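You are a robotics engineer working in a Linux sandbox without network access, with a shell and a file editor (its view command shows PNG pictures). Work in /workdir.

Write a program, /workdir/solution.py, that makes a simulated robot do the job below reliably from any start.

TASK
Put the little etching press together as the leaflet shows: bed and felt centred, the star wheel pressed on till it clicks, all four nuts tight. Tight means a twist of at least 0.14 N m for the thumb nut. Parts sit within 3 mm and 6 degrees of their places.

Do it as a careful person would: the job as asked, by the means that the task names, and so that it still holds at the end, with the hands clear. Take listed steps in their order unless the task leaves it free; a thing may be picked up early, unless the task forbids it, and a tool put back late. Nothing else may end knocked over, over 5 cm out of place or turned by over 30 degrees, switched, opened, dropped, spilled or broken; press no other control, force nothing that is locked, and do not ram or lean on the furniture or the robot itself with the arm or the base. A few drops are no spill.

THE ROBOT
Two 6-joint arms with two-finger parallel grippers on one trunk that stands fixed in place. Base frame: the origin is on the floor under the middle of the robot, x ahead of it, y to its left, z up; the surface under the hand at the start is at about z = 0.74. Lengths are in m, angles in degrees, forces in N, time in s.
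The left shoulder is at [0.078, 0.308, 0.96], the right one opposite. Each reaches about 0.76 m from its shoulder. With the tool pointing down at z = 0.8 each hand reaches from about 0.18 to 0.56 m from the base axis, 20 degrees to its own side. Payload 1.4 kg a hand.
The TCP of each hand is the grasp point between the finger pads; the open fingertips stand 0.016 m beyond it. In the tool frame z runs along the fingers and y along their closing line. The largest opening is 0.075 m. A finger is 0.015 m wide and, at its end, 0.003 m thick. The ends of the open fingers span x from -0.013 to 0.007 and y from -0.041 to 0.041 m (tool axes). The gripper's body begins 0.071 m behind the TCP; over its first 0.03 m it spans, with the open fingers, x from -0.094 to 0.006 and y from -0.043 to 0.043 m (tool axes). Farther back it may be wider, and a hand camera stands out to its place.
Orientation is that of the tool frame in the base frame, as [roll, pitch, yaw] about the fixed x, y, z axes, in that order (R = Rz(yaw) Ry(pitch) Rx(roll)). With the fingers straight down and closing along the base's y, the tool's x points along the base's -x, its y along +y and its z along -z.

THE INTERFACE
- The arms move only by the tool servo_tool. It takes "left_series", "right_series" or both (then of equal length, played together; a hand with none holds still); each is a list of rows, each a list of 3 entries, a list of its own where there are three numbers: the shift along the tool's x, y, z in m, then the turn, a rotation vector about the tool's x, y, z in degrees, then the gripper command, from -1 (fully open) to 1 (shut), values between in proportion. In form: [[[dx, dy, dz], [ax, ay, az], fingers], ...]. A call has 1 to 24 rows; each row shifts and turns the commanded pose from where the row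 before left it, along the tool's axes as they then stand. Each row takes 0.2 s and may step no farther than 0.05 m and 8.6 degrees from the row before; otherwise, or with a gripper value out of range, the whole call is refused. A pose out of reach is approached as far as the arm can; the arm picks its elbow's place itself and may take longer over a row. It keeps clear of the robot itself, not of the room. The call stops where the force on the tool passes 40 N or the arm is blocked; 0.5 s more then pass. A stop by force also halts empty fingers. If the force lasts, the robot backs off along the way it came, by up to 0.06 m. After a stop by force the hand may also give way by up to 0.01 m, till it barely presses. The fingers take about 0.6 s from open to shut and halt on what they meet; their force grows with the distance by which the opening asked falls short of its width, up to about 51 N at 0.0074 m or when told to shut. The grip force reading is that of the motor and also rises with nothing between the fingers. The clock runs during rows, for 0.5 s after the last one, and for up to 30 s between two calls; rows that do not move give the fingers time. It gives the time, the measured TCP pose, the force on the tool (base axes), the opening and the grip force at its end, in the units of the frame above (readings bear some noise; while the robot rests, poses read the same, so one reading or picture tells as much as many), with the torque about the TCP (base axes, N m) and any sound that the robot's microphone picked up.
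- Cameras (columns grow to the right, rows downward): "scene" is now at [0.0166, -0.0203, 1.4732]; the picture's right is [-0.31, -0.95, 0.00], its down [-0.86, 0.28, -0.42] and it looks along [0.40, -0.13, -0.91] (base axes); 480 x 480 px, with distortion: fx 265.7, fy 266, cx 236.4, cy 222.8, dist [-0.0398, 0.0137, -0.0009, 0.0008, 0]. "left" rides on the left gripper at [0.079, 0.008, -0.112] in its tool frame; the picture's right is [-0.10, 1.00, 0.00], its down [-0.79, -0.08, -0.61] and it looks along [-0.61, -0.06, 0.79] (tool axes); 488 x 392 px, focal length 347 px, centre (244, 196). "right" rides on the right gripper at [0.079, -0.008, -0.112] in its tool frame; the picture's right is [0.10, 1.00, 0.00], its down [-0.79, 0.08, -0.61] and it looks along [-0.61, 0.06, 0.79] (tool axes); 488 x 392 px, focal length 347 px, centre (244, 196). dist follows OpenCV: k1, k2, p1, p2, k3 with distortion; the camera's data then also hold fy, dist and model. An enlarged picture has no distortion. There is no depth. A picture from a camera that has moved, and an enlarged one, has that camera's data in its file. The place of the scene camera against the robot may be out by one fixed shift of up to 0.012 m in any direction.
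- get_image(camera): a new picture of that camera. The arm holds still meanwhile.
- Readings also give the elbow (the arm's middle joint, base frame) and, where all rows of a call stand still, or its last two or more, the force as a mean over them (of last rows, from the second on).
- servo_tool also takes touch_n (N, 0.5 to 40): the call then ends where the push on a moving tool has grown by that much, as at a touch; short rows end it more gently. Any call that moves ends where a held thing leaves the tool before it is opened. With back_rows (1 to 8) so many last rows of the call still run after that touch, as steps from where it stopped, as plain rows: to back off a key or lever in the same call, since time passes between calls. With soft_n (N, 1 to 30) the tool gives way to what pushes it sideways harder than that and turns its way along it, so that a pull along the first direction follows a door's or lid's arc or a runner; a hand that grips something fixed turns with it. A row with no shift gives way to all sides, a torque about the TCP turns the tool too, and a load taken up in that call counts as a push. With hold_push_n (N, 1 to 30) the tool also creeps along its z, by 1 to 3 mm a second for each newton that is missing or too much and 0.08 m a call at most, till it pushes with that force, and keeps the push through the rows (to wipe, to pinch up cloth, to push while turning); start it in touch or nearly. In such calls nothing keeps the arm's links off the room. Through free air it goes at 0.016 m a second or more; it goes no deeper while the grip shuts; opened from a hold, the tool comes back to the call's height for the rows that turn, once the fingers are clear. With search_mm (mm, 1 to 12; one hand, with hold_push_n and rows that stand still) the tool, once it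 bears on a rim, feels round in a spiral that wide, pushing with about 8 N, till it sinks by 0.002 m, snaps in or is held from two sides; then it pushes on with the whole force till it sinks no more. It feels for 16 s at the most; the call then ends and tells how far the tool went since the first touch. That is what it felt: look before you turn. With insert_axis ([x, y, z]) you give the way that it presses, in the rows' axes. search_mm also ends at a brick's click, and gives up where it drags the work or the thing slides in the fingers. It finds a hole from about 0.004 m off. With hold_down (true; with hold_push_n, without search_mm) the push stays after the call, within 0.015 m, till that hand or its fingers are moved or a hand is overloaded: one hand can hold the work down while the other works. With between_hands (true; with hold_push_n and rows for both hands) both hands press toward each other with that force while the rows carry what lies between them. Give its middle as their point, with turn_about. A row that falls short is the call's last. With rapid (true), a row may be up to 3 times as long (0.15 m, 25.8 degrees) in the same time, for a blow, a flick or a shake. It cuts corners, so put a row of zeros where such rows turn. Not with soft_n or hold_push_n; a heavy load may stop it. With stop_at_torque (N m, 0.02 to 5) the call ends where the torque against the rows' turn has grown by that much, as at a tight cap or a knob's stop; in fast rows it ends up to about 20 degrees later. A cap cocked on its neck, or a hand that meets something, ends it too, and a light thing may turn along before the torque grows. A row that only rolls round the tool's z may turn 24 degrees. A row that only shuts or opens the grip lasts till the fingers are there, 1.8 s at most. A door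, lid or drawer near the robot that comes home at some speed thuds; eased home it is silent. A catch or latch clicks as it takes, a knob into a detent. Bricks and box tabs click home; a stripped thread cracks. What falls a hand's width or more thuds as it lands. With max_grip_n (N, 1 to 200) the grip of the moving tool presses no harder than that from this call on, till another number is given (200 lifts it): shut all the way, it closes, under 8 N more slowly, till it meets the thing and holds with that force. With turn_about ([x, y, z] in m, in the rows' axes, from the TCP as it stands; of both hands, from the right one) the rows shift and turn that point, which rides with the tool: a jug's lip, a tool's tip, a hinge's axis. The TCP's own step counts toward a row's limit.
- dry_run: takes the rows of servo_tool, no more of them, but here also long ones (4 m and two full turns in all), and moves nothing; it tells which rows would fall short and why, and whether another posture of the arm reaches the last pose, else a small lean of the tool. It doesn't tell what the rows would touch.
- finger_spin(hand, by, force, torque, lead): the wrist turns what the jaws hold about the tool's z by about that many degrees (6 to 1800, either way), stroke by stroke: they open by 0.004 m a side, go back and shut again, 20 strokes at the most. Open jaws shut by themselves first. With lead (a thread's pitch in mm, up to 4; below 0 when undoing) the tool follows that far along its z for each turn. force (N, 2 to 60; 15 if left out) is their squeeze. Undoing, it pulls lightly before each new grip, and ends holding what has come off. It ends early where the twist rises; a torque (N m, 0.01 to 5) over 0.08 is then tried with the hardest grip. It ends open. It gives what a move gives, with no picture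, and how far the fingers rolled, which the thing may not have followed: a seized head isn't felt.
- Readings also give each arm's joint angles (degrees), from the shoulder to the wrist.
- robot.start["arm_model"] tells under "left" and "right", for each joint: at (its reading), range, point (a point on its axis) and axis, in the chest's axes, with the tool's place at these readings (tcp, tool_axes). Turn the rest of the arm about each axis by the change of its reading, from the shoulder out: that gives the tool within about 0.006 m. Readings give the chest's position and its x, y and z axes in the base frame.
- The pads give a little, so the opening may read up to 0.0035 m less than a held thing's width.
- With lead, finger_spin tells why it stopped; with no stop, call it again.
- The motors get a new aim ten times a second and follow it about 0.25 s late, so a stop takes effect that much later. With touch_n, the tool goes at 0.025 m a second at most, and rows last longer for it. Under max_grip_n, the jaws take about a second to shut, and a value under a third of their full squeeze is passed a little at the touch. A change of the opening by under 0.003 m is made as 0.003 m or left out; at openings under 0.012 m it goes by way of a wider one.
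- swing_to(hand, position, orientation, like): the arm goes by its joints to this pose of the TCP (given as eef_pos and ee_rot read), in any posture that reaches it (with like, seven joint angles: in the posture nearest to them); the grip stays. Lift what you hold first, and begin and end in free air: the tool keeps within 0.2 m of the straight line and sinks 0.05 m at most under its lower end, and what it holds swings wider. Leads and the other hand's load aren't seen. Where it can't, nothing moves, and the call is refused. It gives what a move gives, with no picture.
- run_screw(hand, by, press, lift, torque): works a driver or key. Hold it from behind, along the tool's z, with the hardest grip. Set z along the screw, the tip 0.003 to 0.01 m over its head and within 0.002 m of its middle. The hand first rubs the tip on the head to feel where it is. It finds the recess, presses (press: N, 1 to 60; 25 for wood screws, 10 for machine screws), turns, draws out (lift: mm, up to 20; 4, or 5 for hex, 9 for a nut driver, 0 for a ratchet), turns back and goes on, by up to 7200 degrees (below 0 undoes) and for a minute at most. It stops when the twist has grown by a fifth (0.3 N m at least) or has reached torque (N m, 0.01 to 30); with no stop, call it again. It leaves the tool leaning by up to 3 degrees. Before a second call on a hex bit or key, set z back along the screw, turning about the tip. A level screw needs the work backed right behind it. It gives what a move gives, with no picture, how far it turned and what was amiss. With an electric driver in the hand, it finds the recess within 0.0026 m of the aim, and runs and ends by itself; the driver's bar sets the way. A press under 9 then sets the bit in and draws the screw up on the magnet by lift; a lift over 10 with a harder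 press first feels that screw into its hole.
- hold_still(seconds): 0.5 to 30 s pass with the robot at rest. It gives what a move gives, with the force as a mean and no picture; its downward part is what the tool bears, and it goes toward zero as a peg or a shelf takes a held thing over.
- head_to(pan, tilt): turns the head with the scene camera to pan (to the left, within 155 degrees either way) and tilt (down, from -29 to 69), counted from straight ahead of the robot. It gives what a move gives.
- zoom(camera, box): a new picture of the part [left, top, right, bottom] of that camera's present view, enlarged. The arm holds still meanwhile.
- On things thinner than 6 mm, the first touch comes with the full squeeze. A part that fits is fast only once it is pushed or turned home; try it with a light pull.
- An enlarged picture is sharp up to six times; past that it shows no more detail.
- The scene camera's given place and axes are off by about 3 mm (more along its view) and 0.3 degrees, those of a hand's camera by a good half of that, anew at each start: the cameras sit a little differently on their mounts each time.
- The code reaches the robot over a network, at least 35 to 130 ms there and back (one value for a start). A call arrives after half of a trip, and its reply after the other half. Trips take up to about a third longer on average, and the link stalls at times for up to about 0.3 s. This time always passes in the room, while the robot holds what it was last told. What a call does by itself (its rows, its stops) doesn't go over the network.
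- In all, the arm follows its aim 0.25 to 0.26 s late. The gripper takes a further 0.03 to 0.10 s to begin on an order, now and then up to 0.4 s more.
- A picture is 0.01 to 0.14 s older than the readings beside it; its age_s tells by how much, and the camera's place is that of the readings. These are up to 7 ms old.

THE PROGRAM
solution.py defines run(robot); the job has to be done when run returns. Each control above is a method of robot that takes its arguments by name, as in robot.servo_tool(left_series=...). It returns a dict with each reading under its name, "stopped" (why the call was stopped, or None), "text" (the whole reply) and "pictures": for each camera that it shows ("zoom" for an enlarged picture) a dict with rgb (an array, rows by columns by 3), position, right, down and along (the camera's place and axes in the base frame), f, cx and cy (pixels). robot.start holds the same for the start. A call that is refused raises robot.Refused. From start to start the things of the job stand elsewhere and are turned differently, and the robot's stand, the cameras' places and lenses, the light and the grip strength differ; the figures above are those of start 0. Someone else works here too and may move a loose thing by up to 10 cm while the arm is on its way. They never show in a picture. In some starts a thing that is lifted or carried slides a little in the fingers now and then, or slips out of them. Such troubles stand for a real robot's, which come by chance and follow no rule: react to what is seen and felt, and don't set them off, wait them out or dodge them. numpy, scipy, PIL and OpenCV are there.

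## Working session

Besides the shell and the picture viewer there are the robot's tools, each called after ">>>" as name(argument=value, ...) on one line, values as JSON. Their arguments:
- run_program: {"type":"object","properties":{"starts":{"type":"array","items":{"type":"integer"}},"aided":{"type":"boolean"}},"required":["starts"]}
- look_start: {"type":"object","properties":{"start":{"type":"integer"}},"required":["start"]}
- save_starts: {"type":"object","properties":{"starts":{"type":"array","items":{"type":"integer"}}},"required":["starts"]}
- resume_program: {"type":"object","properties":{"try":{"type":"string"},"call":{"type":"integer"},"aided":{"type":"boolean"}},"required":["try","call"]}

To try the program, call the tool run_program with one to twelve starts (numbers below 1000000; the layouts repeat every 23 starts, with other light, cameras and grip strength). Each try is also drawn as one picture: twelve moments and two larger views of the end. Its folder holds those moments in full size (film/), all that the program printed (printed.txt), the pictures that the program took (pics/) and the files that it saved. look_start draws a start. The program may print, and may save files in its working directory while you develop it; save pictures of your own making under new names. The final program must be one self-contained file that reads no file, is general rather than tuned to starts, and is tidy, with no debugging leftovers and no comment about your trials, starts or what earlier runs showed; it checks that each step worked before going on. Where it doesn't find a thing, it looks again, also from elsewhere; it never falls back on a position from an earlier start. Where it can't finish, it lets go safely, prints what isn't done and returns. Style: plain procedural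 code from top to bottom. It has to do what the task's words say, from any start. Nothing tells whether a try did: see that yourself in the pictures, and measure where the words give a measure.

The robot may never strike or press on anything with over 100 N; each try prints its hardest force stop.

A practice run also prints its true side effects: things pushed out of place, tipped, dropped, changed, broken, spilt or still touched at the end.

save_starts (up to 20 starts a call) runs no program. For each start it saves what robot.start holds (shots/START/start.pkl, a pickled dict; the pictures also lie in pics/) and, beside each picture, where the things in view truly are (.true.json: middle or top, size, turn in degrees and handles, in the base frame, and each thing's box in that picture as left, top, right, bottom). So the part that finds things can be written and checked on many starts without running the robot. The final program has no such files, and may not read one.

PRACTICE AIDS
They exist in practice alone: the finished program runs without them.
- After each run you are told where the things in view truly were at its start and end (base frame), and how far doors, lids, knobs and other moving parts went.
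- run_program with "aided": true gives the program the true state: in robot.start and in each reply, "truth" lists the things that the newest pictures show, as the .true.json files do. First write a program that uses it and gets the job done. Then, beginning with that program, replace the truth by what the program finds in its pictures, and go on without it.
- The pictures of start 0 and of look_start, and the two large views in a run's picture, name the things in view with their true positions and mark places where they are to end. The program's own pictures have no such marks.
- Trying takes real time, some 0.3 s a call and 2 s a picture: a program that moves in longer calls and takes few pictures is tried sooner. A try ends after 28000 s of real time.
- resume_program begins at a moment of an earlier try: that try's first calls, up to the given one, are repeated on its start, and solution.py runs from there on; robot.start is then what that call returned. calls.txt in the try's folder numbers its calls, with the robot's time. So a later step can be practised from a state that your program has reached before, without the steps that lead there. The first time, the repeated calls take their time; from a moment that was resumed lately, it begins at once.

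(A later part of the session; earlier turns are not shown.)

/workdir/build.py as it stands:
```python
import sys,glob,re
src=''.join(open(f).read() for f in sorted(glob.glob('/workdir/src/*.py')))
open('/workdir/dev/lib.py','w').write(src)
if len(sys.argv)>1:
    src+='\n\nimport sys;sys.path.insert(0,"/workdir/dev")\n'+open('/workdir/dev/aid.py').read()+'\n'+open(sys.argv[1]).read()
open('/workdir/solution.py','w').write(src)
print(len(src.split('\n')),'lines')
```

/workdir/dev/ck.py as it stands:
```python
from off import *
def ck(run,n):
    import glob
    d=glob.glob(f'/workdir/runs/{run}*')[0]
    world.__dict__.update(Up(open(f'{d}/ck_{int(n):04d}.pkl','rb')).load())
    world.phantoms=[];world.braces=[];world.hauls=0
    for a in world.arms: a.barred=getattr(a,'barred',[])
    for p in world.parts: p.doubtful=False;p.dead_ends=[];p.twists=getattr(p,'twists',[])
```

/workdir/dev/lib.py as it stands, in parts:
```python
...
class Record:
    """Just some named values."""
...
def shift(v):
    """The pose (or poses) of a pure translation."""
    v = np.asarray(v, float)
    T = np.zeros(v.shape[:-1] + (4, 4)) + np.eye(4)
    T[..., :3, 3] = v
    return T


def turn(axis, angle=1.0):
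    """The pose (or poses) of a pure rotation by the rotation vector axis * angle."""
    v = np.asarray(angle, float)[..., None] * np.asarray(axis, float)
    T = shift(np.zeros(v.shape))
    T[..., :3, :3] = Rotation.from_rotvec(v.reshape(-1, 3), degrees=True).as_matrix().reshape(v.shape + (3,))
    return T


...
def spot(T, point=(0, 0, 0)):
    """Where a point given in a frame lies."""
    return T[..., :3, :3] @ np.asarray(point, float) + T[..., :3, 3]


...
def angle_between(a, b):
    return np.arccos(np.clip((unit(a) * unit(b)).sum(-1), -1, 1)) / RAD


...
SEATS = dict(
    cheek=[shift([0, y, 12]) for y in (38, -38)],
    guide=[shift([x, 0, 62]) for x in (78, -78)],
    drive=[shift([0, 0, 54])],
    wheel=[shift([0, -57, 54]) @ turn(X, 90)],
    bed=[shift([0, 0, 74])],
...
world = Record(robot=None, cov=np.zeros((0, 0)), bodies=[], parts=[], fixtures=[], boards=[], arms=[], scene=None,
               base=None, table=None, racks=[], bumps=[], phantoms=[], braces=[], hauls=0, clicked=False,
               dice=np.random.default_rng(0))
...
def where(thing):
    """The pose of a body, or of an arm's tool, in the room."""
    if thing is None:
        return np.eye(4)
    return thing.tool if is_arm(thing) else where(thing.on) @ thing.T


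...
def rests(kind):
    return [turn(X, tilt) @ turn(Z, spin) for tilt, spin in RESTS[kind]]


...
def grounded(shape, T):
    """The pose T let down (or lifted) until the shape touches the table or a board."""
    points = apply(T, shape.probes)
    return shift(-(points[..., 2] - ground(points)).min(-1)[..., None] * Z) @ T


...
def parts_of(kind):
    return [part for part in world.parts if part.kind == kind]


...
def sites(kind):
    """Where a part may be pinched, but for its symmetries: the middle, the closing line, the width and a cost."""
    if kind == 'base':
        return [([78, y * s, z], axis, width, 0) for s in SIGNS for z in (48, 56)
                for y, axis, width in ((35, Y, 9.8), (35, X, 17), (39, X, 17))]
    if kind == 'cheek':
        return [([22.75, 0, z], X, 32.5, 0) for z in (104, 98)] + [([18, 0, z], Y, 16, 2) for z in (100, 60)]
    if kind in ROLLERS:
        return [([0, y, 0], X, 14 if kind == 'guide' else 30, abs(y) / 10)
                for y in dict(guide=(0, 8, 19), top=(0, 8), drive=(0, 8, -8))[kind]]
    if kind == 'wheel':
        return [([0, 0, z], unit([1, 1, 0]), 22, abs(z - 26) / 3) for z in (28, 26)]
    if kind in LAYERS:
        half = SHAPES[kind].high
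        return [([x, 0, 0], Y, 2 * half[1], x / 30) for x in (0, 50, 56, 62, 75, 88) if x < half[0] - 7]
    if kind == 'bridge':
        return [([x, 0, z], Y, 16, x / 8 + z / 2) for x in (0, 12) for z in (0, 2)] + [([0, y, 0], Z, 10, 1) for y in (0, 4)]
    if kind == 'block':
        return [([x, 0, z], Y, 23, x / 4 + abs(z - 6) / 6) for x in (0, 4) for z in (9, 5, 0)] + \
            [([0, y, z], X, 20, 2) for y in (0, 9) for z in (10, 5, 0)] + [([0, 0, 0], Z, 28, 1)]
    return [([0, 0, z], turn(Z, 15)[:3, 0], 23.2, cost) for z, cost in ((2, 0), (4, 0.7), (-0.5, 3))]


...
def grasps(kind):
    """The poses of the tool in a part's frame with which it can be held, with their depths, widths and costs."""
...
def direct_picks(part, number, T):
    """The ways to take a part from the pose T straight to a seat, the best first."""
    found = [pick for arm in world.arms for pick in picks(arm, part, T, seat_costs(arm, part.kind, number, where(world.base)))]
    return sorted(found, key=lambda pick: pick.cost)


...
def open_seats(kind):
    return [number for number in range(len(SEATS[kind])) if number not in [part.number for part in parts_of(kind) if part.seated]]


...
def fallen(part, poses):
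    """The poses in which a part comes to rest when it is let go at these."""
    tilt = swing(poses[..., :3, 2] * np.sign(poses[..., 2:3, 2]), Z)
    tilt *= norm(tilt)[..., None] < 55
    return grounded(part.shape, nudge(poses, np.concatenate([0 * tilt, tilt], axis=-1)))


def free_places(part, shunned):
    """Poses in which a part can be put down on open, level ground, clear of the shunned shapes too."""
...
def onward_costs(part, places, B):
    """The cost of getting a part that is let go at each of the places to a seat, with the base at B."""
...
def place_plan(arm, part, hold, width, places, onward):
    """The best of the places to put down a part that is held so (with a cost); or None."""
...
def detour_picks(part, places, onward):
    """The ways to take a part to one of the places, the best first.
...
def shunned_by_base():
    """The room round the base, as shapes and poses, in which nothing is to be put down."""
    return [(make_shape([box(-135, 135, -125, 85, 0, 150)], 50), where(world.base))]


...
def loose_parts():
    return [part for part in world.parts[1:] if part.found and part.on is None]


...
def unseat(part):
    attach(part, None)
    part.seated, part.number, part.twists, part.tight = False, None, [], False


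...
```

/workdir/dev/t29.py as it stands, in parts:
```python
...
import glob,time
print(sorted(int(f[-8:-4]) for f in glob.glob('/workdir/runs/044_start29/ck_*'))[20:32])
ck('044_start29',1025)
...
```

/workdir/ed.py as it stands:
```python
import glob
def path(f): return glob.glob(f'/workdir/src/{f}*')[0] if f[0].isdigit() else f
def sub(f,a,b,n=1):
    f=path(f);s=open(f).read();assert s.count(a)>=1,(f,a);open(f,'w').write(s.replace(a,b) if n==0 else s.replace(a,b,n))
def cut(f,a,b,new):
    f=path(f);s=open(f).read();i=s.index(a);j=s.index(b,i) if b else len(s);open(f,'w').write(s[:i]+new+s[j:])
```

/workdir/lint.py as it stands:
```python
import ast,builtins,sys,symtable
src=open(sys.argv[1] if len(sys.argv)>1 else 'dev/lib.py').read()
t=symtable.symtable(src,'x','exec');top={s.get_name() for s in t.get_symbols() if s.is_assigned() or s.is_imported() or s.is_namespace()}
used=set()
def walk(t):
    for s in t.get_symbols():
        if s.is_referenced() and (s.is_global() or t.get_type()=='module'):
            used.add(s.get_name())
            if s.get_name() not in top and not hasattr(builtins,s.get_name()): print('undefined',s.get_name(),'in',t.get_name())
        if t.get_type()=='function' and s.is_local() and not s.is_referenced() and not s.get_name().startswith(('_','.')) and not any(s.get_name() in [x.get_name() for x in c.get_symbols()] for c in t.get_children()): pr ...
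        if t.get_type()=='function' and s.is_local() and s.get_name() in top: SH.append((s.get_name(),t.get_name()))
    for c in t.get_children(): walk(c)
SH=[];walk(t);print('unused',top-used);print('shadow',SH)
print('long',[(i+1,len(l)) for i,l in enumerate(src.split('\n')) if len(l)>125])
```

```bash
cd /workdir; for s in 0 1; do grep -E "FORCE|NOW|REC|grip|put_down|TROUBLE|Trouble|Error" runs/045_start$s/printed.txt | cut -c1-160; echo; done
```

```text
[32 t65] FORCE nut 90 4.434220376361433
[42 t92] grip nut right True cost 12.7 open 22.4 hold [ -3. -11.  14. -82. 107.  38.] lean 51 
[45 t97] TROUBLE the nut slipped out of the right hand ['put_down', 'travel', 'servo', 'lose_load']
    put_down(arm, plan.T if plan else arm.load.source)
  File "solution.py", line 2426, in put_down
    raise Trouble(f'the {part.kind} slipped out of the {arm.name} hand')
<run_path>.Trouble: the nut slipped out of the right hand
[52 t109] FORCE block 90 3.3464700243270737
[63 t139] grip block right True cost 6.4 open 22.1 hold [-14.   0.  12.   0. 130.  -0.] lean 49 
[75 t162] put_down [ 420. -584.  750.  110.   30. -110.] 
[75 t162] NOW block True 88.0
[75 t162] FORCE block 180 200
[75 t162] REC block True 88.0 [ 422. -585.  748.  108.   28. -112.]
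[84 t185] grip block right True cost 5.3 open 22.1 hold [-12.   0.   8.   0. 130.  -0.] lean 40 
[95 t204] put_down [ 396. -608.  754.    0.    0.    0.] 
[95 t204] REC block True 1.0 [ 396. -611.  754.   -0.    1.    0.]

[30 t68] FORCE nut 90 3.5963846958126773
[40 t99] grip nut left False cost 10.5 open 37.0 hold [   3.   10.   15.   88. -115.   32.] lean 20 
[40 t99] NOW nut True 0.0
[40 t99] FORCE nut 90 3.5842962198306565
[49 t122] grip nut left True cost 10.5 open 22.2 hold [   7.    7.   15.   54. -131.   20.] lean 41 
[60 t138] put_down [456. 520. 752.  72. -55.  12.] 
[60 t138] NOW nut True 90.0
[60 t138] FORCE nut 180 200
[60 t138] REC nut True 90.0 [459. 522. 752.  72. -55.  11.]
[70 t165] grip nut left True cost 13.4 open 22.7 hold [   7.    7.    9.   47. -113.   27.] lean 30 
[82 t184] put_down [ 312.   76.  758.  -25.  -32. -160.] 
[82 t184] REC nut True 1.0 [ 313.   73.  756.    1.   -1. -166.]
[84 t191] FORCE block 90 3.342197029980679
[95 t221] grip block right True cost 6.4 open 22.0 hold [-14.   0.  12.   0. 130.  -0.] lean 50 
[108 t245] put_down [ 336. -620.  750.  -47.   81.   47.] 
[108 t245] NOW block True 91.0
[108 t245] FORCE block 180 200
[108 t245] REC block True 91.0 [ 339. -625.  750.  -48.   82.   46.]
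[117 t267] grip block right True cost 8.8 open 22.0 hold [-12.   0.   7.   0. 120.  -0.] lean 31 
[130 t289] put_down [336.  16. 755.  -6.  11.  60.] 
[130 t289] REC block True 1.0 [340.  21. 754.  -1.   0.  58.]
```

```bash
cd /workdir; python3 - <<'EOF'
from ed import *
sub('70','(-0.5, 3))]','(-2.5, 3))]')
EOF
python3 build.py dev/x_go.py; cd dev; cat > t33.py <<'EOF'
from ck import *
import glob,time,sys
ck('044_start29',1025)
B=where(world.base)
def plan_step(part):
    places=free_places(part,shunned_by_base())
    part.dead_ends.append(where(part))
    onward=onward_costs(part,places,B)
    best=Record(cost=np.inf,pick=None)
    for pick in detour_picks(part,places,onward)[:16]:
        plan=place_plan(pick.arm,part,pick.square,pick.width,places,onward) if pick.cost<best.cost-3 else None
        if plan and max(pick.cost,pick.own+plan.cost)<best.cost: best=Record(cost=max(pick.cost,pick.own+plan.cost),pick=pick,plan=plan)
    return best
rng=np.random.default_rng(int(sys.argv[2]))
kind=sys.argv[1]
part=[p for p in loose_parts() if p.kind==kind][0] if kind=='nut' else parts_of(kind)[0]
if kind!='nut':
    for p in world.parts:
        if p.seated and list(SEATS).index(p.kind)>=list(SEATS).index(kind): unseat(p);p.found=False
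    part.found=True
for rest in rests(kind)[1:]:
  for trial in range(3):
    pl=free_places(part,shunned_by_base());T=pl[rng.integers(len(pl))]
    part.T=grounded(part.shape,shift(spot(T))@turn(Z,rng.uniform(0,360))@rest);part.dead_ends=[]
    out=[f'{spot(part.T).round()} tilt {angle_between(part.T[:3,2],Z):.0f}']
    for step in range(6):
        if direct_picks(part,open_seats(kind)[0],where(part)): out.append('DIRECT');break
        b=plan_step(part)
        if not b.pick: out.append('NONE');break
        out.append(f'{b.pick.arm.name[0]} lean {angle_between((part.T@b.pick.hold)[:3,2],-Z):.0f} d{grasps(kind).depths[b.pick.index]} c{b.cost:.0f} ->{angle_between(b.plan.T[:3,2],Z):.0f}')
        part.T=fallen(part,b.plan.T[None])[0]
    print(kind,' | '.join(out),flush=True)
EOF
(python3 t33.py nut 0; python3 t33.py bridge 0) > /tmp/a.txt 2>&1 & python3 t33.py block 0 > /tmp/b.txt 2>&1; wait; cat /tmp/a.txt /tmp/b.txt
```

```text
3599 lines
nut [396. 376. 747.] tilt 180 | l lean 50 d15 c42 ->90 | l lean 30 d12 c14 ->28 | DIRECT
nut [492. 232. 756.] tilt 180 | l lean 40 d15 c40 ->90 | l lean 30 d12 c14 ->28 | DIRECT
nut [480. 568. 747.] tilt 180 | l lean 50 d15 c42 ->90 | l lean 30 d12 c14 ->28 | DIRECT
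nut [432. 568. 752.] tilt 90 | l lean 50 d12 c17 ->28 | DIRECT
nut [528. 376. 752.] tilt 90 | l lean 30 d12 c15 ->28 | DIRECT
nut [ 456. -428.  761.] tilt 90 | r lean 30 d12 c15 ->28 | DIRECT
bridge [492. 196. 757.] tilt 90 | l lean 0 d12 c31 ->134 | DIRECT
bridge [ 492. -548.  748.] tilt 90 | r lean 10 d15 c24 ->46 | DIRECT
bridge [ 444. -620.  748.] tilt 90 | r lean 10 d15 c26 ->46 | DIRECT
block [396. 508. 754.] tilt 180 | l lean 50 d12 c18 ->90 | DIRECT
block [ 408. -536.  754.] tilt 180 | r lean 50 d12 c28 ->90 | DIRECT
block [432. 292. 763.] tilt 180 | l lean 50 d12 c18 ->90 | DIRECT
block [492. 364. 752.] tilt 90 | DIRECT
block [ 492. -548.  752.] tilt 90 | r lean 50 d8 c7 ->0 | DIRECT
block [ 408. -596.  752.] tilt 90 | r lean 50 d8 c8 ->0 | DIRECT
block [528. 148. 759.] tilt 90 | DIRECT
block [480. 556. 750.] tilt 90 | DIRECT
block [432. 388. 750.] tilt 90 | DIRECT
```

```bash
cd /workdir; python3 - <<'EOF'
from ed import *
sub('70','(-2.5, 3))]','(-1, 3))]')
EOF
python3 build.py dev/x_go.py; cd dev; python3 t33.py nut 1; cd ..; python3 lint.py | grep -v "unused local"; rm -rf src_046; cp -r src src_046
```

```text
3599 lines
nut [432. 352. 747.] tilt 180 | l lean 50 d15 c45 ->90 | l lean 30 d12 c14 ->28 | DIRECT
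nut [528. 376. 747.] tilt 180 | l lean 50 d15 c45 ->90 | l lean 20 d12 c15 ->28 | DIRECT
nut [ 384. -500.  747.] tilt 180 | r lean 50 d15 c45 ->90 | r lean 30 d12 c15 ->28 | DIRECT
nut [408. 604. 752.] tilt 90 | l lean 0 d12 c28 ->90 | l lean 30 d12 c14 ->28 | DIRECT
nut [480. 400. 752.] tilt 90 | l lean 0 d12 c34 ->90 | l lean 40 d15 c19 ->0 | DIRECT
nut [ 384. -500.  752.] tilt 90 | r lean 30 d12 c15 ->28 | DIRECT
undefined log in press
undefined log in start_thread
undefined log in turn_nut
undefined log in watch_bed
undefined log in push_end
unused {'run'}
shadow [('x', 'frame'), ('y', 'frame'), ('outline', 'prism'), ('low', 'prism'), ('high', 'prism'), ('radius', 'circle'), ('radius', 'rod'), ('radius', 'ring'), ('radius', 'ball'), ('radius', 'outline'), ('enter', 'hidden'), ('x', 'base_pieces'), ('y', 'base_pieces'), ('s', 'base_pieces'), ('s', 'cheek_pieces'), ('radius', 'roller_pieces'), ('x', 'bridge_pieces'), ('s', 'gripper_shape'), ('low', 'zoom'), ('high', 'zoom'), ('flat', 'plain_pixels'), ('spread', 'in_sight'), ('low', 'likely_shifts'), ('high', 'likely_shifts'), ('s', 'likely_shifts'), ('s', 'fit'), ('low', 'silhouette'), ('ways', 'guesses'), ('low', 'guesses'), ('low', 'colour_share'), ('high', 'colour_share'), ('flat', 'identify'), ('low', 'mosaic'), ('low', 'leeway'), ('high', 'leeway'), ('travel', 'joint_line'), ('x', 'note_red_mark'), ('x', 'find_missing'), ('s', 'sites'), ('y', 'sites'), ('x', 'sites'), ('x', 'fingertips'), ('s', 'fingertips'), ('x', 'ground_cost'), ('y', 'ground_cost'), ('s', 'ground_cost'), ('x', 'braces'), ('y', 'braces'), ('x', 'stands_safely'), ('y', 'stands_safely'), ('y', 'stances'), ('x', 'stances'), ('low', 'hooks'), ('picks', 'haul'), ('high', 'haul'), ('picks', 'clear_and_haul'), ('picks', 'move_base'), ('attempt', 'line_up'),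 ('attempt', 'insert')]
long [(294, 126), (673, 127), (675, 130), (837, 126), (1814, 130), (1997, 126), (2037, 127), (2067, 126), (2120, 130), (2147, 132), (2217, 130), (2255, 127), (2260, 126), (2269, 129), (2494, 126), (2517, 128), (2553, 134), (2570, 130), (2632, 131), (2839, 132), (2847, 131), (3084, 204), (3182, 128), (3222, 160), (3300, 133), (3308, 132), (3310, 126), (3340, 137)]
```

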